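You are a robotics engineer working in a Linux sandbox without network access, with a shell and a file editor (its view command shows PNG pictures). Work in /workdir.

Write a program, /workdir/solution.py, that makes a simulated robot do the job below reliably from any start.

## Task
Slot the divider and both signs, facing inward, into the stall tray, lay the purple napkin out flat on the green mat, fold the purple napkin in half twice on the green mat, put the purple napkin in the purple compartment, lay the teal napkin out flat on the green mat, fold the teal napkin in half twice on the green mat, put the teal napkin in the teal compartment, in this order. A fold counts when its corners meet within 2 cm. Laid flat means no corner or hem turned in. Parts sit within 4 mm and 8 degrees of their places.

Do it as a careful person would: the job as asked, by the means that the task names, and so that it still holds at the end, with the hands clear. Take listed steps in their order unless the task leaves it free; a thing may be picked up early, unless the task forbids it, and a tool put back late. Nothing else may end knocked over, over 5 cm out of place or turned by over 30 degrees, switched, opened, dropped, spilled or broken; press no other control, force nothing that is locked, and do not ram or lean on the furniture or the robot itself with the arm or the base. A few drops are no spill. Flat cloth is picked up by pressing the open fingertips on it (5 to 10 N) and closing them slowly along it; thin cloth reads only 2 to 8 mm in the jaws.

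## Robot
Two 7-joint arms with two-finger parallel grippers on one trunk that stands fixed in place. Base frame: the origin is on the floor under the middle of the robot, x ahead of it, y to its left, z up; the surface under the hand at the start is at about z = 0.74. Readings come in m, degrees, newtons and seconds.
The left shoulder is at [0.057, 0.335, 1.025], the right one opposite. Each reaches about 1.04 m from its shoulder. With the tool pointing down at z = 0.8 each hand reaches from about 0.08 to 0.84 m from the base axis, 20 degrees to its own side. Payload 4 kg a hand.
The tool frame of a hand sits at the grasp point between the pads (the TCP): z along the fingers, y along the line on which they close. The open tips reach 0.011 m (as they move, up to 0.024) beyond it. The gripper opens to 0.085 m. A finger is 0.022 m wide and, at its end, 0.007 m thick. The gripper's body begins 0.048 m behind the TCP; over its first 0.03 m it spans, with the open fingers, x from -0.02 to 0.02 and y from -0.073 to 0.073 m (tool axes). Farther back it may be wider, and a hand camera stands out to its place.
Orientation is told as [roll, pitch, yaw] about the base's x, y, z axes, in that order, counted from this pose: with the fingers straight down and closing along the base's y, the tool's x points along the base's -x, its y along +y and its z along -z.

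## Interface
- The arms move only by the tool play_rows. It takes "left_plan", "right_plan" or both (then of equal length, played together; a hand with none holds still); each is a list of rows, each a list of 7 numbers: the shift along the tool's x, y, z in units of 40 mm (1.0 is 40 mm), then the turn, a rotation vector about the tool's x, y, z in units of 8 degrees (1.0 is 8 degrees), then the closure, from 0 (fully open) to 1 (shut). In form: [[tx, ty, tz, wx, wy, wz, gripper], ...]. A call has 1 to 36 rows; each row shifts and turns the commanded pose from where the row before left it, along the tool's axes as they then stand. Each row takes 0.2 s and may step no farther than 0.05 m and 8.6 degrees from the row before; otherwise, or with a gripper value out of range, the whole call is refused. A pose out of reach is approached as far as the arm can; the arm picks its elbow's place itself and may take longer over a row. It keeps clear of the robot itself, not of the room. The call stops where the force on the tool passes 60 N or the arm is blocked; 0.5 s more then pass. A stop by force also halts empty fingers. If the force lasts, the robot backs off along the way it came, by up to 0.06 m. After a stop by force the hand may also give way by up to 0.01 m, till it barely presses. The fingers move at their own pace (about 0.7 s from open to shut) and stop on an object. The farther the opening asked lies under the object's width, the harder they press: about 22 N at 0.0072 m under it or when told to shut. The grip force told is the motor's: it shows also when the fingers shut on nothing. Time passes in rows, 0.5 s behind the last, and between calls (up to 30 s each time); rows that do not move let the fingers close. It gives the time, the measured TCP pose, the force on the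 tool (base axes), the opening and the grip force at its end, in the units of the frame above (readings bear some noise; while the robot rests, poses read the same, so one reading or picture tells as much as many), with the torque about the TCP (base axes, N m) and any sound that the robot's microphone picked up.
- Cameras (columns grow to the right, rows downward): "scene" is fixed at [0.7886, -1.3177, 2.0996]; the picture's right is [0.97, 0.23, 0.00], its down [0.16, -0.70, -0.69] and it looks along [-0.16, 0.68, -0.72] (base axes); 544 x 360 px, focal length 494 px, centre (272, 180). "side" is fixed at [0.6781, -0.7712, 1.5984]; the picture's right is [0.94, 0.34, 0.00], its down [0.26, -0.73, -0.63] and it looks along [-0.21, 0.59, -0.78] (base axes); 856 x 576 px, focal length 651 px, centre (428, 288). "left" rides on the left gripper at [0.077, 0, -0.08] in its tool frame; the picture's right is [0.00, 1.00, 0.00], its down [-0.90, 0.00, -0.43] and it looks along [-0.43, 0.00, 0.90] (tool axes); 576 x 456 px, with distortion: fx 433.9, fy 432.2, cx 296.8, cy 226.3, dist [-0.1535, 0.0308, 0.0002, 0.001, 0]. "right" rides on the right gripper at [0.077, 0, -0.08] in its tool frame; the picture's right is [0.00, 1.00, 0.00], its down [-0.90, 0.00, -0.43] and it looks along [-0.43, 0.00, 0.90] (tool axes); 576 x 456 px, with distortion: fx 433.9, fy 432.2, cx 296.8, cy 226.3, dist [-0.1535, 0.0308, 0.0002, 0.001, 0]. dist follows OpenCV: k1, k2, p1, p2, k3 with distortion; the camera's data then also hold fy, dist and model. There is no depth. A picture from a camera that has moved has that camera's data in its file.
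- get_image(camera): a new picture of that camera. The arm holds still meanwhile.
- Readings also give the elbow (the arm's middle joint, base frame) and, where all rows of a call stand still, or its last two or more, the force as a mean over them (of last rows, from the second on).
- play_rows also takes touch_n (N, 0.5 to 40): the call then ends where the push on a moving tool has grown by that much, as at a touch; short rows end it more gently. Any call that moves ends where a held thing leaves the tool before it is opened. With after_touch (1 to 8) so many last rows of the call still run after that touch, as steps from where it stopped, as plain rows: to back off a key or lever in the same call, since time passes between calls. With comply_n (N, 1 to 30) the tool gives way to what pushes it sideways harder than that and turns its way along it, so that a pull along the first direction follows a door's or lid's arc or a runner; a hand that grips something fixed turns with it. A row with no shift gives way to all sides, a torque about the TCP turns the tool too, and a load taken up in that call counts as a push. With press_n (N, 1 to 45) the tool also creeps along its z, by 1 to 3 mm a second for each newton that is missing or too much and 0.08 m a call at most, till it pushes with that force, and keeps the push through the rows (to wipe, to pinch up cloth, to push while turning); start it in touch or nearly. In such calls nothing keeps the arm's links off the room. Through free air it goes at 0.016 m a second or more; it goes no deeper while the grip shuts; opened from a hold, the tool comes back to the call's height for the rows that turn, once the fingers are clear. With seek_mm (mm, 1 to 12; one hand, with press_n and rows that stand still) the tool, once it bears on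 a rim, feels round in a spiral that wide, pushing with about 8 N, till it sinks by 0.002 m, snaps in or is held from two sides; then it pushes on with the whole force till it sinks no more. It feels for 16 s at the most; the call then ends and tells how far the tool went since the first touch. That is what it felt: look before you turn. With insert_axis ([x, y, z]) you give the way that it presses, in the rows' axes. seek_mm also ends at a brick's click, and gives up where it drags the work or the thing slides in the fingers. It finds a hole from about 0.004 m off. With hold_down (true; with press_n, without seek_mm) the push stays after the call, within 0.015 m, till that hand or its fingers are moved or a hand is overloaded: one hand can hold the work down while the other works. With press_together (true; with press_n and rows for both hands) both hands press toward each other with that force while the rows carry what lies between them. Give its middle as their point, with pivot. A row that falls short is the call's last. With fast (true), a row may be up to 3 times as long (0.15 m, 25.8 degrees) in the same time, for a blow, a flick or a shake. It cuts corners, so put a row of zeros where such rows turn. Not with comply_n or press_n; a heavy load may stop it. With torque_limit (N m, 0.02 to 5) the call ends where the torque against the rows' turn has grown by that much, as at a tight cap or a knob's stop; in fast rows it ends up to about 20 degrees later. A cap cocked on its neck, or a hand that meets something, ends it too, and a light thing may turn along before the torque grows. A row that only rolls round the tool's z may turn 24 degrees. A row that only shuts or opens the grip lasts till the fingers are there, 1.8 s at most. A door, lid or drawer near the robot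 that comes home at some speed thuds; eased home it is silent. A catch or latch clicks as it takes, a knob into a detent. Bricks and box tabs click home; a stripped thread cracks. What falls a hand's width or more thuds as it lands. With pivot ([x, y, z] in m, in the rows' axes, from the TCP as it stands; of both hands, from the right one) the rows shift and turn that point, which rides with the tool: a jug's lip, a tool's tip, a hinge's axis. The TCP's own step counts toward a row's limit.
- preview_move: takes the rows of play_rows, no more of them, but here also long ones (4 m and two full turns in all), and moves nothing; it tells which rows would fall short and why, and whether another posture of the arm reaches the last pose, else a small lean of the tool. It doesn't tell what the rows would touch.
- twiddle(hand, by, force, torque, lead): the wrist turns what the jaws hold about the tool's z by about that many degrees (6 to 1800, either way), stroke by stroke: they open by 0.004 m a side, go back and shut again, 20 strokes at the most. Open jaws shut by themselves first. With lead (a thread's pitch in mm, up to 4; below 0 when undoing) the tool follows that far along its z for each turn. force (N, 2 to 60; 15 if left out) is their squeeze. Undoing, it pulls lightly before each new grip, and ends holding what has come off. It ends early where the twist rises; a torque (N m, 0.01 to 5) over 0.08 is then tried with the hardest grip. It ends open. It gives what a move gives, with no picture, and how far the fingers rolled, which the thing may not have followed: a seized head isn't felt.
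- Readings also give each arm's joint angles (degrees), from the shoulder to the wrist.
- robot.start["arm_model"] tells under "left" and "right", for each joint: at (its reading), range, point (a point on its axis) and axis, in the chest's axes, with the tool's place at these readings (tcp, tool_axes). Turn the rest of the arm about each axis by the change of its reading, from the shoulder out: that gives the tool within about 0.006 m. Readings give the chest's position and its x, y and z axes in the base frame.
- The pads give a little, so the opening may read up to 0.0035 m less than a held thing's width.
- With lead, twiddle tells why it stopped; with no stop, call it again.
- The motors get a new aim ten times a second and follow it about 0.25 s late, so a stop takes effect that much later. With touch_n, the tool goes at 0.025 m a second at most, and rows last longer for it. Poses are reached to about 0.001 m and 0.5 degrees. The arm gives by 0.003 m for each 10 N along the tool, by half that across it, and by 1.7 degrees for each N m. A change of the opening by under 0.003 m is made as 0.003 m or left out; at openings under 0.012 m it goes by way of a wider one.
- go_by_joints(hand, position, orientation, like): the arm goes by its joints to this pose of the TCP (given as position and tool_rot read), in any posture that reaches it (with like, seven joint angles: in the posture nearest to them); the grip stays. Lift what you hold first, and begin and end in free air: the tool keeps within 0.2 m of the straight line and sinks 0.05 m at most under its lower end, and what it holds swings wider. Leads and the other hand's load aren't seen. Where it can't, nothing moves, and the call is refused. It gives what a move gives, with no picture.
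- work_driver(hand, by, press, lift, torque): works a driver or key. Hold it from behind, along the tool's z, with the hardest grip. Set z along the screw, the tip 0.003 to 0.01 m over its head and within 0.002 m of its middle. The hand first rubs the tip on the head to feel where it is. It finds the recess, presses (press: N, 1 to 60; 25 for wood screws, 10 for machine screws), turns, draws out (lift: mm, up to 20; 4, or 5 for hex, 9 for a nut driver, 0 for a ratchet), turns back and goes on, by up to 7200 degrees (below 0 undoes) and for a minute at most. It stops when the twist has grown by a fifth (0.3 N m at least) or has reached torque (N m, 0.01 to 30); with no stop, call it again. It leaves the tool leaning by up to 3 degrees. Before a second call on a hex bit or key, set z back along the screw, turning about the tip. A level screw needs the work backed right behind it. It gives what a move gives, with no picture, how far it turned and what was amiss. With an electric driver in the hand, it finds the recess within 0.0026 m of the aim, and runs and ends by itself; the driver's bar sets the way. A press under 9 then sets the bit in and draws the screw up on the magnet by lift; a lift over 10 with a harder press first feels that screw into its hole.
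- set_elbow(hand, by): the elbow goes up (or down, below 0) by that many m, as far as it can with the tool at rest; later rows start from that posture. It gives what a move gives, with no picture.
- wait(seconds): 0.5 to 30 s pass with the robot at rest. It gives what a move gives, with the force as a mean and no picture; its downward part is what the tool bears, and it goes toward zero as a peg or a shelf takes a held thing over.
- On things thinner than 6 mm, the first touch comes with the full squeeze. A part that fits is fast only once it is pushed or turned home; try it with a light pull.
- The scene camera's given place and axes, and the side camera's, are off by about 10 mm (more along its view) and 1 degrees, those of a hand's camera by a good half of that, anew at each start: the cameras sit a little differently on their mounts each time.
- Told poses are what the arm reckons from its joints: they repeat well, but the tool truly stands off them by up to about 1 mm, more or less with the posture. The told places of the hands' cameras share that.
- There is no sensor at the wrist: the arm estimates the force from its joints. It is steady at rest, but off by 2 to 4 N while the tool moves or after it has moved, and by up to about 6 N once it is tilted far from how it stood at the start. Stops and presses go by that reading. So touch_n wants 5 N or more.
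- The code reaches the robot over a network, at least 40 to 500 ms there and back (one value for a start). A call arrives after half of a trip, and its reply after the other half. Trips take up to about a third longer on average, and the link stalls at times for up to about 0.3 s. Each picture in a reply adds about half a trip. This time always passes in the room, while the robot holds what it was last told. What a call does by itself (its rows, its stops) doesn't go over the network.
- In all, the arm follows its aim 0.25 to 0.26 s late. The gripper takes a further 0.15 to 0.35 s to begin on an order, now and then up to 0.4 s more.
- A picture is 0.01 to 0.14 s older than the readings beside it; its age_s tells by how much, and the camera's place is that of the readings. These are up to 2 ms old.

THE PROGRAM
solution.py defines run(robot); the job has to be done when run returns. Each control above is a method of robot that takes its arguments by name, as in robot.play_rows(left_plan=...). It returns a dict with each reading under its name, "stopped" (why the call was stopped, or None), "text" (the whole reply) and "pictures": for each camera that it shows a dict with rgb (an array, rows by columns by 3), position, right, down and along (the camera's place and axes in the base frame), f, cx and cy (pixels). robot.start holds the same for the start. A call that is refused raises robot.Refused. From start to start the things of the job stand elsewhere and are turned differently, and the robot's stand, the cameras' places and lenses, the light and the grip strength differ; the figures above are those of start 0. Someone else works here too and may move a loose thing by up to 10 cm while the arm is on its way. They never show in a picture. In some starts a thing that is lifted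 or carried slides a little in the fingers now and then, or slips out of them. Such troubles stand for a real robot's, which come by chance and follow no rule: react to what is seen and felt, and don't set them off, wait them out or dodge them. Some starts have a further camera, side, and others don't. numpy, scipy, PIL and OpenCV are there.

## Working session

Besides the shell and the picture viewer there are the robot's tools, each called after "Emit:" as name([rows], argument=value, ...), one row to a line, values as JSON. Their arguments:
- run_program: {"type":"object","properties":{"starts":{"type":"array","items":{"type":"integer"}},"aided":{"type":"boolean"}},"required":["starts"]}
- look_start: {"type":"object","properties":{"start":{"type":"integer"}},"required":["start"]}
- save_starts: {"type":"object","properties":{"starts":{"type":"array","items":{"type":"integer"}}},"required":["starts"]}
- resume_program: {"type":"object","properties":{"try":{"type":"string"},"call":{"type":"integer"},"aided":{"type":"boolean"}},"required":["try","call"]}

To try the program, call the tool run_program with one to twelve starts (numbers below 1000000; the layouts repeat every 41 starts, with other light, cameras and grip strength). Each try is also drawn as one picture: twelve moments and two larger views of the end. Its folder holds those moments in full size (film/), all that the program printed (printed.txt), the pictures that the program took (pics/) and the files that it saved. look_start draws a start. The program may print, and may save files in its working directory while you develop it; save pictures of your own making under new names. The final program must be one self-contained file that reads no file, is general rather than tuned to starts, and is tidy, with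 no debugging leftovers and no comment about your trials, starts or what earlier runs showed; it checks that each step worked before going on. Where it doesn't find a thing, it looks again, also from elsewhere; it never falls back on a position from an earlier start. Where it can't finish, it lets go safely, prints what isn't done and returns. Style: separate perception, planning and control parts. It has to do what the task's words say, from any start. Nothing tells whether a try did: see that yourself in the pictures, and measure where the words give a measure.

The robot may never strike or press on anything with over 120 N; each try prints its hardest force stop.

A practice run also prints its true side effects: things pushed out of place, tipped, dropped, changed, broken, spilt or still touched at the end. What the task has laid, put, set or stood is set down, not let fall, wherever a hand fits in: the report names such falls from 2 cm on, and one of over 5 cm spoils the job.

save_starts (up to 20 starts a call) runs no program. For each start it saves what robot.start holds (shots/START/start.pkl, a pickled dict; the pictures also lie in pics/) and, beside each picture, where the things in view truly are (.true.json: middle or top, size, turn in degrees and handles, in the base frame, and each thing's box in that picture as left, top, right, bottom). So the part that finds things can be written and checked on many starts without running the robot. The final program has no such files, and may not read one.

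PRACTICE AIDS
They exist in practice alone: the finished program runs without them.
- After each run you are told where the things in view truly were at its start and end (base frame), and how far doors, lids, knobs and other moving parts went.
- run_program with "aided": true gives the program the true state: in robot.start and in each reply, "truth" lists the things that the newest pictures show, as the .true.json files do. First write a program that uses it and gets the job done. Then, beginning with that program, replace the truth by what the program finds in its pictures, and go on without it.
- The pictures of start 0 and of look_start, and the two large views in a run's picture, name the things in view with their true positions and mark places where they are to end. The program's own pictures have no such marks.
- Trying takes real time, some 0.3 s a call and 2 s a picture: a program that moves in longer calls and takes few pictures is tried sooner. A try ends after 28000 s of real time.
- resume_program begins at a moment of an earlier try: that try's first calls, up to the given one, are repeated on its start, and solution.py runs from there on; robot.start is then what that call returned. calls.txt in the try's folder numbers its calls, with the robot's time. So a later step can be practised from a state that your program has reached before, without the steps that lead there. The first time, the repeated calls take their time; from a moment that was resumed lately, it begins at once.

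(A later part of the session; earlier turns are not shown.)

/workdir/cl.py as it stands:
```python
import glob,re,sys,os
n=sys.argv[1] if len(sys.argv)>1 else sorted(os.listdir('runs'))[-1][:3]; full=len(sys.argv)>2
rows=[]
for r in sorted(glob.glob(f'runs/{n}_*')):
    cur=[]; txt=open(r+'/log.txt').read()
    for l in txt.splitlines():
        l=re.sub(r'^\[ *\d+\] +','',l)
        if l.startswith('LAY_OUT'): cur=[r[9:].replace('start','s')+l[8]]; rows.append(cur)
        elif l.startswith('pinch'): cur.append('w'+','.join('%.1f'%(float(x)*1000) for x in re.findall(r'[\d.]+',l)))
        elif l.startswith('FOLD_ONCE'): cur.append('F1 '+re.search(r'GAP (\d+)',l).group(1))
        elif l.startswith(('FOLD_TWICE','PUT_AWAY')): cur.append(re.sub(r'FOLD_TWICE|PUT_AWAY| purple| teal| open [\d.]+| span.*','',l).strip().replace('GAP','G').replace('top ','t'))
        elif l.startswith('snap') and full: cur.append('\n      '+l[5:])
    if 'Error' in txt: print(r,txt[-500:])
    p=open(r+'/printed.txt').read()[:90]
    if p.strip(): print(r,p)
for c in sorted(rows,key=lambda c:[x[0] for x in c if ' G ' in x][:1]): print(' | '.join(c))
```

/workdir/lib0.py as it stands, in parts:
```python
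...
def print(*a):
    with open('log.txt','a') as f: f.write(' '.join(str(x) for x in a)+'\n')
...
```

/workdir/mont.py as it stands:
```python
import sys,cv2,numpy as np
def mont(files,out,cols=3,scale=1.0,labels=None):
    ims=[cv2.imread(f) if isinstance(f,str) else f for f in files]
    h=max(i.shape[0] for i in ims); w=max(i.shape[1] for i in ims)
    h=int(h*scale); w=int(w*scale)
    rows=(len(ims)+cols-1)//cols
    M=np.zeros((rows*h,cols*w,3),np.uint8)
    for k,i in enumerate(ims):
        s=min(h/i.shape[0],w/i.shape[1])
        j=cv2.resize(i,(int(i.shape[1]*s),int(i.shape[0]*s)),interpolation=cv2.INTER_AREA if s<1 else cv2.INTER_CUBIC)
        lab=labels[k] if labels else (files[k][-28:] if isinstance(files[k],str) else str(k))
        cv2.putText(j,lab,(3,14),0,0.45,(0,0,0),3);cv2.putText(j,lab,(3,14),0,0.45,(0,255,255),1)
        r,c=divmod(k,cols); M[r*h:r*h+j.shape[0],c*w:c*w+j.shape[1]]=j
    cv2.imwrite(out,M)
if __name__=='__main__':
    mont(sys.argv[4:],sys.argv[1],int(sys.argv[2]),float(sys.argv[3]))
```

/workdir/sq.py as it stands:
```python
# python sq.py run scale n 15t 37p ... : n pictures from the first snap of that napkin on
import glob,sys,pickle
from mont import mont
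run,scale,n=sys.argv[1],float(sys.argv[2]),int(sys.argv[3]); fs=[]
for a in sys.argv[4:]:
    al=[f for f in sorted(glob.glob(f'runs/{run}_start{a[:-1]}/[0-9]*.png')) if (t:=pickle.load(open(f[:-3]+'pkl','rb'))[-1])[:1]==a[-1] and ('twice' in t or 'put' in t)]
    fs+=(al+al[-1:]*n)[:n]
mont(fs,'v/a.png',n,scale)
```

Emit:
run_program(starts=[1,2,3,4,5,6,7,8,13,15,18,37], aided=true)

```text
start 1: the program ran to its end; ended at 410 s after 166 calls; force stops 0; side effects: none; picture: runs/032_start1/film.png
truly, at the start (base frame, m): plywood divider middle [0.662, -0.141, 0.767], turned -115.0 degrees; stall sign middle [0.643, -0.079, 0.776], turned -115.0 degrees; stall sign middle [0.602, -0.166, 0.776], turned -115.0 degrees; purple napkin middle [0.37, 0.29, 0.74], its own corners [[0.23, 0.43, 0.74], [0.23, 0.15, 0.74], [0.51, 0.15, 0.74], [0.51, 0.43, 0.74]], 100% lying open; green mat top [0.4, -0.035, 0.74], turned -90.0 degrees; purple compartment top [0.33, -0.37, 0.745], turned -90.0 degrees; teal napkin middle [0.67, 0.29, 0.74], its own corners [[0.53, 0.43, 0.74], [0.53, 0.15, 0.74], [0.81, 0.15, 0.74], [0.81, 0.43, 0.74]], 100% lying open; teal compartment top [0.521, -0.37, 0.745], turned -90.0 degrees; sign block middle [0.642, -0.132, 0.75], turned -115.0 degrees; stall tray middle [0.435, -0.37, 0.757], turned -90.0 degrees
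truly, at the end (base frame, m): plywood divider middle [0.662, -0.141, 0.767], turned -115.0 degrees; stall sign middle [0.643, -0.079, 0.776], turned -115.0 degrees; stall sign middle [0.602, -0.166, 0.776], turned -115.0 degrees; purple napkin middle [0.335, -0.345, 0.762], its own corners [[0.254, -0.331, 0.745], [0.261, -0.327, 0.745], [0.326, -0.24, 0.759], [0.351, -0.26, 0.772]], 24% lying open; green mat top [0.4, -0.035, 0.74], turned -90.0 degrees; purple compartment top [0.33, -0.37, 0.745], turned -90.0 degrees; teal napkin middle [0.52, -0.339, 0.76], its own corners [[0.44, -0.365, 0.747], [0.498, -0.331, 0.745], [0.512, -0.217, 0.74], [0.512, -0.221, 0.784]], 25% lying open; teal compartment top [0.521, -0.37, 0.745], turned -90.0 degrees; stall tray middle [0.435, -0.37, 0.757], turned -90.0 degrees

start 2: the program ran to its end; ended at 389 s after 178 calls; force stops 0; side effects: none; picture: runs/032_start2/film.png
truly, at the start (base frame, m): plywood divider middle [0.657, -0.111, 0.767], turned -81.0 degrees; stall sign middle [0.606, -0.07, 0.776], turned -81.0 degrees; stall sign middle [0.62, -0.165, 0.776], turned -81.0 degrees; purple napkin middle [0.37, 0.29, 0.74], its own corners [[0.23, 0.43, 0.74], [0.23, 0.15, 0.74], [0.51, 0.15, 0.74], [0.51, 0.43, 0.74]], 100% lying open; green mat top [0.4, -0.035, 0.74], turned -90.0 degrees; purple compartment top [0.331, -0.37, 0.745], turned -90.0 degrees; teal napkin middle [0.67, 0.29, 0.74], its own corners [[0.53, 0.43, 0.74], [0.53, 0.15, 0.74], [0.81, 0.15, 0.74], [0.81, 0.43, 0.74]], 100% lying open; teal compartment top [0.522, -0.37, 0.745], turned -90.0 degrees; stall tray middle [0.435, -0.37, 0.757], turned -90.0 degrees; sign block middle [0.635, -0.115, 0.75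], turned -81.0 degrees
truly, at the end (base frame, m): plywood divider middle [0.657, -0.111, 0.767], turned -81.0 degrees; stall sign middle [0.606, -0.07, 0.776], turned -81.0 degrees; stall sign middle [0.62, -0.165, 0.776], turned -81.0 degrees; purple napkin middle [0.33, -0.391, 0.75], its own corners [[0.256, -0.347, 0.746], [0.273, -0.332, 0.745], [0.26, -0.334, 0.746], [0.272, -0.333, 0.746]], 19% lying open; purple compartment top [0.331, -0.37, 0.745], turned -90.0 degrees; teal napkin middle [0.512, -0.333, 0.761], its own corners [[0.479, -0.345, 0.746], [0.471, -0.332, 0.745], [0.451, -0.239, 0.762], [0.46, -0.269, 0.781]], 25% lying open; teal compartment top [0.522, -0.37, 0.745], turned -90.0 degrees; stall tray middle [0.435, -0.37, 0.757], turned -90.0 degrees

start 3: the program ran to its end; ended at 389 s after 164 calls; force stops 0; side effects: none; picture: runs/032_start3/film.png
truly, at the start (base frame, m): plywood divider middle [0.665, -0.106, 0.767], turned -82.0 degrees; stall sign middle [0.614, -0.065, 0.776], turned -82.0 degrees; stall sign middle [0.628, -0.16, 0.776], turned -82.0 degrees; purple napkin middle [0.37, 0.29, 0.74], its own corners [[0.23, 0.43, 0.74], [0.23, 0.15, 0.74], [0.51, 0.15, 0.74], [0.51, 0.43, 0.74]], 100% lying open; green mat top [0.4, -0.035, 0.74], turned -90.0 degrees; purple compartment top [0.331, -0.37, 0.745], turned -90.0 degrees; teal napkin middle [0.67, 0.29, 0.74], its own corners [[0.53, 0.43, 0.74], [0.53, 0.15, 0.74], [0.81, 0.15, 0.74], [0.81, 0.43, 0.74]], 100% lying open; teal compartment top [0.522, -0.37, 0.745], turned -90.0 degrees; stall tray middle [0.435, -0.37, 0.757], turned -90.0 degrees; sign block middle [0.643, -0.109, 0.75], turned -82.0 degrees
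truly, at the end (base frame, m): plywood divider middle [0.665, -0.106, 0.767], turned -82.0 degrees; stall sign middle [0.614, -0.065, 0.776], turned -82.0 degrees; stall sign middle [0.628, -0.16, 0.776], turned -82.0 degrees; purple napkin middle [0.332, -0.382, 0.751], its own corners [[0.267, -0.334, 0.751], [0.3, -0.321, 0.745], [0.294, -0.312, 0.755], [0.276, -0.324, 0.755]], 18% lying open; green mat top [0.4, -0.035, 0.74], turned -90.0 degrees; purple compartment top [0.331, -0.369, 0.745], turned -90.0 degrees; teal napkin middle [0.522, -0.381, 0.751], its own corners [[0.46, -0.33, 0.749], [0.477, -0.312, 0.75], [0.465, -0.318, 0.749], [0.463, -0.323, 0.748]], 18% lying open; teal compartment top [0.522, -0.369, 0.745], turned -90.0 degrees; stall tray middle [0.435, -0.369, 0.757], turned -90.0 degrees

start 4: the program ran to its end; ended at 399 s after 170 calls; force stops 0; side effects: none; picture: runs/032_start4/film.png
truly, at the start (base frame, m): plywood divider middle [0.662, 0.003, 0.767], turned -88.0 degrees; stall sign middle [0.617, 0.05, 0.776], turned -88.0 degrees; stall sign middle [0.619, -0.046, 0.776], turned -88.0 degrees; purple napkin middle [0.37, 0.39, 0.74], its own corners [[0.23, 0.53, 0.74], [0.23, 0.25, 0.74], [0.51, 0.25, 0.74], [0.51, 0.53, 0.74]], 100% lying open; green mat top [0.4, 0.065, 0.74], turned -90.0 degrees; purple compartment top [0.33, -0.27, 0.745], turned -90.0 degrees; teal napkin middle [0.67, 0.39, 0.74], its own corners [[0.53, 0.53, 0.74], [0.53, 0.25, 0.74], [0.81, 0.25, 0.74], [0.81, 0.53, 0.74]], 100% lying open; teal compartment top [0.521, -0.27, 0.745], turned -90.0 degrees; sign block middle [0.64, 0.003, 0.75], turned -88.0 degrees; stall tray middle [0.435, -0.27, 0.757],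 turned -90.0 degrees
truly, at the end (base frame, m): plywood divider middle [0.662, 0.003, 0.767], turned -88.0 degrees; stall sign middle [0.617, 0.05, 0.776], turned -88.0 degrees; stall sign middle [0.619, -0.046, 0.776], turned -88.0 degrees; purple napkin middle [0.333, -0.289, 0.752], its own corners [[0.261, -0.249, 0.745], [0.28, -0.233, 0.745], [0.268, -0.241, 0.746], [0.272, -0.236, 0.749]], 18% lying open; green mat top [0.4, 0.065, 0.74], turned -90.0 degrees; purple compartment top [0.331, -0.27, 0.745], turned -90.0 degrees; teal napkin middle [0.524, -0.268, 0.755], its own corners [[0.447, -0.25, 0.754], [0.462, -0.235, 0.745], [0.502, -0.162, 0.78], [0.503, -0.191, 0.78]], 23% lying open; teal compartment top [0.522, -0.27, 0.745], turned -90.0 degrees; stall tray middle [0.435, -0.27, 0.757], turned -90.0 degrees

start 5: the program ran to its end; ended at 361 s after 165 calls; force stops 0; side effects: none; picture: runs/032_start5/film.png
truly, at the start (base frame, m): plywood divider middle [0.711, -0.045, 0.767], turned -85.0 degrees; stall sign middle [0.663, -0.002, 0.776], turned -85.0 degrees; stall sign middle [0.671, -0.097, 0.776], turned -85.0 degrees; purple napkin middle [0.42, 0.34, 0.74], its own corners [[0.28, 0.48, 0.74], [0.28, 0.2, 0.74], [0.56, 0.2, 0.74], [0.56, 0.48, 0.74]], 100% lying open; green mat top [0.45, 0.015, 0.74], turned -90.0 degrees; purple compartment top [0.38, -0.32, 0.745], turned -90.0 degrees; teal napkin middle [0.72, 0.34, 0.74], its own corners [[0.58, 0.48, 0.74], [0.58, 0.2, 0.74], [0.86, 0.2, 0.74], [0.86, 0.48, 0.74]], 100% lying open; teal compartment top [0.571, -0.32, 0.745], turned -90.0 degrees; sign block middle [0.689, -0.047, 0.75], turned -85.0 degrees; stall tray middle [0.485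, -0.32, 0.757], turned -90.0 degrees
truly, at the end (base frame, m): plywood divider middle [0.711, -0.045, 0.767], turned -85.0 degrees; stall sign middle [0.663, -0.002, 0.776], turned -85.0 degrees; stall sign middle [0.671, -0.097, 0.776], turned -85.0 degrees; purple napkin middle [0.379, -0.342, 0.75], its own corners [[0.311, -0.297, 0.747], [0.33, -0.282, 0.745], [0.317, -0.28, 0.745], [0.316, -0.291, 0.747]], 18% lying open; green mat top [0.45, 0.015, 0.74], turned -90.0 degrees; purple compartment top [0.38, -0.32, 0.745], turned -90.0 degrees; teal napkin middle [0.57, -0.326, 0.755], its own corners [[0.494, -0.295, 0.745], [0.524, -0.271, 0.745], [0.521, -0.254, 0.745], [0.518, -0.256, 0.745]], 19% lying open; teal compartment top [0.571, -0.32, 0.745], turned -90.0 degrees; stall tray middle [0.485, -0.32, 0.757], turned -90.0 degrees

start 6: the program ran to its end; ended at 371 s after 167 calls; force stops 0; side effects: none; picture: runs/032_start6/film.png
truly, at the start (base frame, m): plywood divider middle [0.662, -0.104, 0.767], turned -91.0 degrees; stall sign middle [0.619, -0.055, 0.776], turned -91.0 degrees; stall sign middle [0.617, -0.151, 0.776], turned -91.0 degrees; purple napkin middle [0.37, 0.29, 0.74], its own corners [[0.23, 0.43, 0.74], [0.23, 0.15, 0.74], [0.51, 0.15, 0.74], [0.51, 0.43, 0.74]], 100% lying open; green mat top [0.4, -0.035, 0.74], turned -90.0 degrees; purple compartment top [0.331, -0.37, 0.745], turned -90.0 degrees; teal napkin middle [0.67, 0.29, 0.74], its own corners [[0.53, 0.43, 0.74], [0.53, 0.15, 0.74], [0.81, 0.15, 0.74], [0.81, 0.43, 0.74]], 100% lying open; teal compartment top [0.522, -0.37, 0.745], turned -90.0 degrees; stall tray middle [0.435, -0.37, 0.757], turned -90.0 degrees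; sign block middle [0.64, -0.103, 0.75], turned -91.0 degrees
truly, at the end (base frame, m): plywood divider middle [0.662, -0.104, 0.767], turned -91.0 degrees; stall sign middle [0.619, -0.055, 0.776], turned -91.0 degrees; stall sign middle [0.617, -0.151, 0.776], turned -91.0 degrees; purple napkin middle [0.346, -0.352, 0.76], its own corners [[0.275, -0.327, 0.745], [0.285, -0.319, 0.746], [0.401, -0.245, 0.774], [0.352, -0.266, 0.782]], 26% lying open; green mat top [0.4, -0.035, 0.74], turned -90.0 degrees; purple compartment top [0.331, -0.37, 0.745], turned -90.0 degrees; teal napkin middle [0.517, -0.384, 0.752], its own corners [[0.446, -0.336, 0.746], [0.464, -0.326, 0.745], [0.46, -0.321, 0.746], [0.451, -0.326, 0.746]], 19% lying open; teal compartment top [0.522, -0.37, 0.745], turned -90.0 degrees; stall tray middle [0.435, -0.37, 0.757], turned -90.0 degrees

start 7: the program ran to its end; ended at 402 s after 164 calls; force stops 0; side effects: none; picture: runs/032_start7/film.png
truly, at the start (base frame, m): plywood divider middle [0.657, -0.096, 0.767], turned -82.0 degrees; stall sign middle [0.607, -0.054, 0.776], turned -82.0 degrees; stall sign middle [0.62, -0.149, 0.776], turned -82.0 degrees; purple napkin middle [0.37, 0.29, 0.74], its own corners [[0.23, 0.43, 0.74], [0.23, 0.15, 0.74], [0.51, 0.15, 0.74], [0.51, 0.43, 0.74]], 100% lying open; green mat top [0.4, -0.035, 0.74], turned -90.0 degrees; purple compartment top [0.33, -0.37, 0.745], turned -90.0 degrees; teal napkin middle [0.67, 0.29, 0.74], its own corners [[0.53, 0.43, 0.74], [0.53, 0.15, 0.74], [0.81, 0.15, 0.74], [0.81, 0.43, 0.74]], 100% lying open; teal compartment top [0.521, -0.37, 0.745], turned -90.0 degrees; sign block middle [0.635, -0.099, 0.75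], turned -82.0 degrees; stall tray middle [0.435, -0.37, 0.757], turned -90.0 degrees
truly, at the end (base frame, m): plywood divider middle [0.657, -0.096, 0.767], turned -82.0 degrees; stall sign middle [0.607, -0.054, 0.776], turned -82.0 degrees; stall sign middle [0.62, -0.149, 0.776], turned -82.0 degrees; purple napkin middle [0.336, -0.38, 0.751], its own corners [[0.262, -0.331, 0.745], [0.299, -0.315, 0.746], [0.293, -0.31, 0.746], [0.28, -0.314, 0.745]], 21% lying open; green mat top [0.4, -0.035, 0.74], turned -90.0 degrees; purple compartment top [0.33, -0.37, 0.745], turned -90.0 degrees; teal napkin middle [0.518, -0.359, 0.759], its own corners [[0.432, -0.358, 0.751], [0.465, -0.336, 0.745], [0.477, -0.258, 0.772], [0.468, -0.275, 0.775]], 25% lying open; teal compartment top [0.521, -0.37, 0.745], turned -90.0 degrees; stall tray middle [0.435, -0.37, 0.757], turned -90.0 degrees

start 8: the program ran to its end; ended at 349 s after 166 calls; force stops 0; side effects: none; picture: runs/032_start8/film.png
truly, at the start (base frame, m): plywood divider middle [0.715, -0.056, 0.767], turned -96.0 degrees; stall sign middle [0.676, -0.003, 0.776], turned -96.0 degrees; stall sign middle [0.666, -0.099, 0.776], turned -96.0 degrees; purple napkin middle [0.42, 0.34, 0.74], its own corners [[0.28, 0.48, 0.74], [0.28, 0.2, 0.74], [0.56, 0.2, 0.74], [0.56, 0.48, 0.74]], 100% lying open; green mat top [0.45, 0.015, 0.74], turned -90.0 degrees; purple compartment top [0.381, -0.32, 0.745], turned -90.0 degrees; teal napkin middle [0.72, 0.34, 0.74], its own corners [[0.58, 0.48, 0.74], [0.58, 0.2, 0.74], [0.86, 0.2, 0.74], [0.86, 0.48, 0.74]], 100% lying open; teal compartment top [0.572, -0.32, 0.745], turned -90.0 degrees; stall tray middle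 [0.485, -0.32, 0.757], turned -90.0 degrees; sign block middle [0.693, -0.054, 0.75], turned -96.0 degrees
truly, at the end (base frame, m): plywood divider middle [0.715, -0.056, 0.767], turned -96.0 degrees; stall sign middle [0.676, -0.003, 0.776], turned -96.0 degrees; stall sign middle [0.666, -0.099, 0.776], turned -96.0 degrees; purple napkin middle [0.385, -0.338, 0.752], its own corners [[0.323, -0.282, 0.747], [0.356, -0.271, 0.745], [0.345, -0.27, 0.745], [0.331, -0.276, 0.748]], 18% lying open; green mat top [0.45, 0.015, 0.74], turned -90.0 degrees; purple compartment top [0.381, -0.32, 0.745], turned -90.0 degrees; teal napkin middle [0.576, -0.322, 0.754], its own corners [[0.501, -0.296, 0.765], [0.509, -0.29, 0.745], [0.566, -0.216, 0.779], [0.57, -0.239, 0.78]], 25% lying open; teal compartment top [0.572, -0.32, 0.745], turned -90.0 degrees; stall tray middle [0.485, -0.32, 0.757], turned -90.0 degrees

start 13: the program ran to its end; ended at 184 s after 85 calls; force stops 0; side effects: none; picture: runs/032_start13/film.png
truly, at the start (base frame, m): plywood divider middle [0.667, -0.008, 0.767], turned -96.0 degrees; stall sign middle [0.628, 0.044, 0.776], turned -96.0 degrees; stall sign middle [0.619, -0.051, 0.776], turned -96.0 degrees; purple napkin middle [0.37, 0.39, 0.74], its own corners [[0.23, 0.53, 0.74], [0.23, 0.25, 0.74], [0.51, 0.25, 0.74], [0.51, 0.53, 0.74]], 100% lying open; green mat top [0.4, 0.065, 0.74], turned -90.0 degrees; purple compartment top [0.33, -0.27, 0.745], turned -90.0 degrees; teal napkin middle [0.67, 0.39, 0.74], its own corners [[0.53, 0.53, 0.74], [0.53, 0.25, 0.74], [0.81, 0.25, 0.74], [0.81, 0.53, 0.74]], 100% lying open; teal compartment top [0.521, -0.27, 0.745], turned -90.0 degrees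; stall tray middle [0.435, -0.27, 0.757], turned -90.0 degrees; sign block middle [0.645, -0.006, 0.75], turned -96.0 degrees
truly, at the end (base frame, m): plywood divider middle [0.667, -0.008, 0.767], turned -96.0 degrees; stall sign middle [0.628, 0.044, 0.776], turned -96.0 degrees; stall sign middle [0.619, -0.051, 0.776], turned -96.0 degrees; purple napkin middle [0.422, -0.041, 0.751], its own corners [[0.328, 0.007, 0.741], [0.327, 0.007, 0.74], [0.382, 0.041, 0.74], [0.526, 0.044, 0.752]], 31% lying open; green mat top [0.4, 0.065, 0.74], turned -90.0 degrees; purple compartment top [0.33, -0.27, 0.745], turned -90.0 degrees; teal napkin middle [0.67, 0.39, 0.74], its own corners [[0.53, 0.53, 0.74], [0.53, 0.25, 0.74], [0.81, 0.25, 0.74], [0.81, 0.53, 0.74]], 100% lying open; teal compartment top [0.521, -0.27, 0.745], turned -90.0 degrees; stall tray middle [0.435, -0.27, 0.757], turned -90.0 degrees
Stopped: the folded purple napkin cannot be made out. Not done: fold the purple napkin in half again; put the purple napkin in its compartment; lay the teal napkin out on the mat; fold the teal napkin in half; fold the teal napkin in half again; put the teal napkin in its compartment.

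start 15: the program ran to its end; ended at 365 s after 164 calls; force stops 0; side effects: none; picture: runs/032_start15/film.png
truly, at the start (base frame, m): plywood divider middle [0.663, -0.05, 0.767], turned -104.0 degrees; stall sign middle [0.631, 0.007, 0.776], turned -104.0 degrees; stall sign middle [0.609, -0.087, 0.776], turned -104.0 degrees; purple napkin middle [0.37, 0.34, 0.74], its own corners [[0.23, 0.48, 0.74], [0.23, 0.2, 0.74], [0.51, 0.2, 0.74], [0.51, 0.48, 0.74]], 100% lying open; green mat top [0.4, 0.015, 0.74], turned -90.0 degrees; purple compartment top [0.331, -0.32, 0.745], turned -90.0 degrees; teal napkin middle [0.67, 0.34, 0.74], its own corners [[0.53, 0.48, 0.74], [0.53, 0.2, 0.74], [0.81, 0.2, 0.74], [0.81, 0.48, 0.74]], 100% lying open; teal compartment top [0.522, -0.32, 0.745], turned -90.0 degrees; sign block middle [0.641, -0.045, 0.75], turned -104.0 degrees; stall tray middle [0.435, -0.32, 0.757], turned -90.0 degrees
truly, at the end (base frame, m): plywood divider middle [0.663, -0.05, 0.767], turned -104.0 degrees; stall sign middle [0.631, 0.007, 0.776], turned -104.0 degrees; stall sign middle [0.609, -0.087, 0.776], turned -104.0 degrees; purple napkin middle [0.336, -0.3, 0.756], its own corners [[0.257, -0.275, 0.745], [0.268, -0.266, 0.745], [0.325, -0.204, 0.781], [0.357, -0.2, 0.778]], 24% lying open; green mat top [0.4, 0.015, 0.74], turned -90.0 degrees; purple compartment top [0.331, -0.32, 0.745], turned -90.0 degrees; teal napkin middle [0.524, -0.317, 0.753], its own corners [[0.443, -0.285, 0.745], [0.465, -0.272, 0.746], [0.49, -0.228, 0.756], [0.494, -0.228, 0.754]], 22% lying open; teal compartment top [0.522, -0.32, 0.745], turned -90.0 degrees; stall tray middle [0.435, -0.32, 0.757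], turned -90.0 degrees

start 18: the program ran to its end; ended at 151 s after 66 calls; force stops 0; side effects: none; picture: runs/032_start18/film.png
truly, at the start (base frame, m): plywood divider middle [0.712, 0.155, 0.767], turned -90.0 degrees; stall sign middle [0.668, 0.203, 0.776], turned -90.0 degrees; stall sign middle [0.668, 0.107, 0.776], turned -90.0 degrees; purple napkin middle [0.42, 0.54, 0.74], its own corners [[0.28, 0.68, 0.74], [0.28, 0.4, 0.74], [0.56, 0.4, 0.74], [0.56, 0.68, 0.74]], 100% lying open; green mat top [0.45, 0.215, 0.74], turned -90.0 degrees; purple compartment top [0.381, -0.12, 0.745], turned -90.0 degrees; teal napkin middle [0.72, 0.54, 0.74], its own corners [[0.58, 0.68, 0.74], [0.58, 0.4, 0.74], [0.86, 0.4, 0.74], [0.86, 0.68, 0.74]], 100% lying open; teal compartment top [0.572, -0.12, 0.745], turned -90.0 degrees; stall tray middle [0.485, -0.12, 0.757], turned -90.0 degrees
truly, at the end (base frame, m): plywood divider middle [0.712, 0.155, 0.767], turned -90.0 degrees; stall sign middle [0.668, 0.203, 0.776], turned -90.0 degrees; stall sign middle [0.668, 0.107, 0.776], turned -90.0 degrees; purple napkin middle [0.456, 0.154, 0.741], its own corners [[0.393, 0.294, 0.741], [0.393, 0.015, 0.741], [0.391, 0.013, 0.74], [0.39, 0.293, 0.74]], 50% lying open; green mat top [0.45, 0.215, 0.74], turned -90.0 degrees; purple compartment top [0.381, -0.12, 0.745], turned -90.0 degrees; teal napkin middle [0.72, 0.54, 0.74], its own corners [[0.58, 0.68, 0.74], [0.58, 0.4, 0.74], [0.86, 0.4, 0.74], [0.86, 0.68, 0.74]], 100% lying open; teal compartment top [0.572, -0.12, 0.745], turned -90.0 degrees
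Stopped: the left hand does not get to where it is sent. Not done: fold the purple napkin in half again; put the purple napkin in its compartment; lay the teal napkin out on the mat; fold the teal napkin in half; fold the teal napkin in half again; put the teal napkin in its compartment.

start 37: the program ran to its end; ended at 383 s after 164 calls; force stops 0; side effects: none; picture: runs/032_start37/film.png
truly, at the start (base frame, m): plywood divider middle [0.662, -0.095, 0.767], turned -90.0 degrees; stall sign middle [0.618, -0.047, 0.776], turned -90.0 degrees; stall sign middle [0.618, -0.143, 0.776], turned -90.0 degrees; purple napkin middle [0.37, 0.29, 0.74], its own corners [[0.23, 0.43, 0.74], [0.23, 0.15, 0.74], [0.51, 0.15, 0.74], [0.51, 0.43, 0.74]], 100% lying open; green mat top [0.4, -0.035, 0.74], turned -90.0 degrees; purple compartment top [0.331, -0.37, 0.745], turned -90.0 degrees; teal napkin middle [0.67, 0.29, 0.74], its own corners [[0.53, 0.43, 0.74], [0.53, 0.15, 0.74], [0.81, 0.15, 0.74], [0.81, 0.43, 0.74]], 100% lying open; teal compartment top [0.522, -0.37, 0.745], turned -90.0 degrees; stall tray middle [0.435, -0.37, 0.757], turned -90.0 degrees; sign block middle [0.64, -0.095, 0.75], turned -90.0 degrees
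truly, at the end (base frame, m): plywood divider middle [0.662, -0.095, 0.767], turned -90.0 degrees; stall sign middle [0.618, -0.047, 0.776], turned -90.0 degrees; stall sign middle [0.618, -0.143, 0.776], turned -90.0 degrees; purple napkin middle [0.332, -0.371, 0.754], its own corners [[0.273, -0.326, 0.745], [0.316, -0.31, 0.746], [0.31, -0.283, 0.747], [0.297, -0.29, 0.748]], 18% lying open; green mat top [0.4, -0.035, 0.74], turned -90.0 degrees; purple compartment top [0.331, -0.37, 0.745], turned -90.0 degrees; teal napkin middle [0.518, -0.384, 0.751], its own corners [[0.445, -0.335, 0.746], [0.47, -0.329, 0.745], [0.462, -0.319, 0.748], [0.453, -0.329, 0.746]], 19% lying open; teal compartment top [0.522, -0.37, 0.745], turned -90.0 degrees; stall tray middle [0.435, -0.37, 0.757], turned -90.0 degrees
```

```bash
cd /workdir; python cl.py
```

```text
runs/032_start13 Stopped: the folded purple napkin cannot be made out. Not done: fold the purple napkin in 
runs/032_start18 Stopped: the left hand does not get to where it is sent. Not done: fold the purple napkin 
s1p | w1.7,1.7 | F1 4 | w1.7 | w2.0 | J (-37,-14,1) (-30,-10,0) (17,20,0) (49,4,0) t37 G 89 | w1.7 | l (-43,-41,5) (-36,-37,5) (28,49,19) (52,29,32) t58 G 123
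s15p | w1.6,1.6 | F1 5 | w2.0 | w1.6 | J (-37,-19,0) (-27,-17,0) (19,15,0) (46,21,0) t33 G 93 | w1.6 | l (-44,-38,5) (-33,-29,5) (23,32,41) (55,36,38) t44 G 129
s2t | w2.0,1.6 | F1 1 | w1.6 | w2.0 | J (-53,-16,3) (-44,-11,0) (37,12,0) (60,15,13) t56 G 118 | w1.6 | n (13,-48,6) (5,-35,5) (-14,57,22) (-5,27,41) t86 G 110
s4p | w1.5,1.5 | F1 2 | w1.9 | w1.5 | J (-7,-3,3) (1,-3,0) (2,2,1) (4,5,1) t22 G 14 | w1.9 | o (-9,-9,5) (9,6,5) (-2,-1,6) (1,3,9) t35 G 24
s5t | w1.6,2.0 | F1 1 | w2.0 | w1.6 | J (-8,-6,2) (-1,-6,1) (4,5,0) (4,6,1) t25 G 18 | w2.0 | l (-20,-25,5) (9,-2,5) (6,15,5) (3,13,5) t61 G 49
s7p | w1.7,1.7 | F1 3 | w1.7 | w1.9 | J (-7,-5,2) (3,-3,0) (5,6,0) (-2,2,1) t22 G 17 | w1.7 | n (-21,-12,5) (14,2,6) (8,7,6) (-3,3,5) t35 G 39
s8t | w1.4,1.4 | F1 1 | w1.4 | w2.2 | J (-57,-17,1) (-53,-16,0) (48,11,0) (61,22,21) t52 G 127 | w2.5 | o (-35,-35,25) (-27,-29,5) (29,44,39) (33,21,40) t44 G 104
s1t | w2.5,1.7 | F1 1 | w2.8 | w2.0 | K (-89,-28,0) (-67,-23,0) (81,34,2) (74,16,37) t48 G 182 | w2.0 | l (-50,-81,7) (7,-47,5) (21,66,0) (21,62,44) t70 G 165
s13p | w1.6,1.6 | F1 3 | w2.9 | w1.6 | K (-62,-17,1) (-63,-17,0) (-8,16,0) (135,19,12) t43 G 63
s15t | w2.0,2.0 | F1 3 | w2.0 | w2.0 | K (-29,-17,0) (-20,-18,0) (24,17,0) (25,17,0) t39 G 65 | w1.6 | l (-30,-31,5) (-8,-18,6) (16,25,16) (20,25,14) t49 G 77
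s3p | w1.5,1.5 | F1 3 | w2.0 | w2.0 | K (-3,-1,2) (-2,-7,0) (7,10,0) (-2,-2,2) t24 G 19 | w2.0 | n (-16,-10,10) (15,0,5) (9,10,17) (-7,-1,15) t40 G 34
s37p | w1.6,1.9 | F1 5 | w1.9 | w1.9 | K (-6,0,7) (11,-18,0) (0,11,4) (-4,6,6) t29 G 32 | w1.6 | n (-25,-23,5) (17,-7,6) (11,19,7) (-2,12,8) t51 G 56
s4t | w1.5,1.5 | F1 1 | w1.9 | w1.9 | K (-48,-17,1) (-29,-14,0) (39,14,0) (37,17,19) t55 G 94 | w1.9 | o (-31,-40,14) (-16,-25,5) (23,47,40) (24,18,40) t54 G 106
s6p | w2.1,1.6 | F1 5 | w1.6 | w2.1 | K (-64,-10,1) (-63,-11,0) (74,1,0) (52,19,21) t62 G 139 | w2.1 | l (-53,-37,5) (-43,-29,6) (72,44,34) (23,23,42) t74 G 153
s7t | w1.7,1.7 | F1 1 | w1.9 | w1.9 | K (-44,-16,0) (-47,-21,0) (41,12,0) (51,26,3) t53 G 110 | w1.9 | n (-28,-50,12) (4,-29,5) (16,48,32) (7,31,35) t57 G 110
s18p | w1.6,2.4 | F1 3 | L (1,140,1) (1,-138,1) (0,-140,0) (-1,139,0) t10 G 3
s2p | w2.0,1.6 | F1 3 | w1.6 | w2.3 | L (-4,0,3) (5,-1,0) (-1,-1,1) (0,2,2) t26 G 10 | w2.0 | l (-9,-10,6) (7,4,5) (-5,2,6) (6,3,6) t32 G 22
s3t | w1.5,2.0 | F1 5 | w2.0 | w2.0 | L (-3,-1,13) (4,-4,10) (2,4,14) (-3,0,13) t31 G 10 | w2.0 | n (-6,-9,9) (10,8,10) (-1,2,9) (-3,-2,8) t38 G 24
s37t | w1.6,1.9 | F1 3 | w1.6 | w2.4 | L (-4,0,3) (3,-6,0) (2,9,7) (-2,-1,3) t26 G 17 | w1.9 | n (-12,-7,6) (12,-1,5) (4,9,8) (-4,-1,6) t39 G 25
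s5p | w1.6,1.6 | F1 4 | w1.6 | w2.0 | L (0,1,5) (0,-4,0) (1,4,0) (-1,-2,3) t21 G 9 | w2.0 | o (-7,-9,7) (11,5,5) (-1,7,5) (-2,-3,7) t31 G 24
s6t | w2.1,2.1 | F1 6 | w2.1 | w2.1 | L (-1,1,4) (2,-5,0) (5,3,0) (-6,0,3) t33 G 12 | w2.1 | l (-9,-8,6) (8,1,5) (4,6,6) (-4,1,6) t54 G 20
s8p | w1.4,1.4 | F1 4 | w1.4 | w2.5 | L (-11,-8,8) (9,4,0) (9,5,0) (-7,-2,8) t33 G 26 | w3.6 | n (-15,-7,7) (17,3,5) (6,4,5) (-7,-1,8) t43 G 34
```

```bash
cd /workdir; grep -n -i -B1 -A14 "def squar\|def jog" ex1*.py | cut -c1-240 | head -60; grep -h -i "sq" runs/020_*/log.txt | cut -c1-200 | head -30
```

```text
  square180 (2,7,4) (0,-16,0) (0,11,2) (-2,-4,1) top 31 0.15 MAX 28
  square180 (-6,3,1) (12,-7,0) (-8,-2,0) (1,7,0) top 20 0.19 MAX 21
  square90 (-6,4,0) (12,-6,0) (-8,-1,0) (1,4,0) top 20 0.18 MAX 21
  square180 (-12,-6,0) (13,-1,0) (-1,2,0) (0,4,1) top 47 0.24 MAX 26
  square90 (-13,-5,0) (13,0,0) (-1,2,0) (0,5,0) top 47 0.24 MAX 27
  square135 (-8,2,1) (0,-6,0) (3,0,0) (3,3,0) top 22 0.23 MAX 13
  square180 (-3,0,2) (0,-10,1) (2,12,1) (1,-1,1) top 13 0.25 MAX 23
  square135 (-4,-1,12) (-2,-2,0) (-2,0,1) (8,4,0) top 19 0.25 MAX 18
  square180 (-4,0,2) (-3,-6,0) (-2,-4,1) (11,11,1) top 25 0.24 MAX 23
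  square135 (-3,0,2) (8,-1,0) (-4,1,0) (-1,0,1) top 19 0.25 MAX 13
```

```bash
cd /workdir && python sq.py 032 0.5 8 2p 3t 5p 8p 6t && python -c "
from PIL import Image; print(Image.open('/workdir/v/a.png').size)"
```

```text
(2304, 1140)
```

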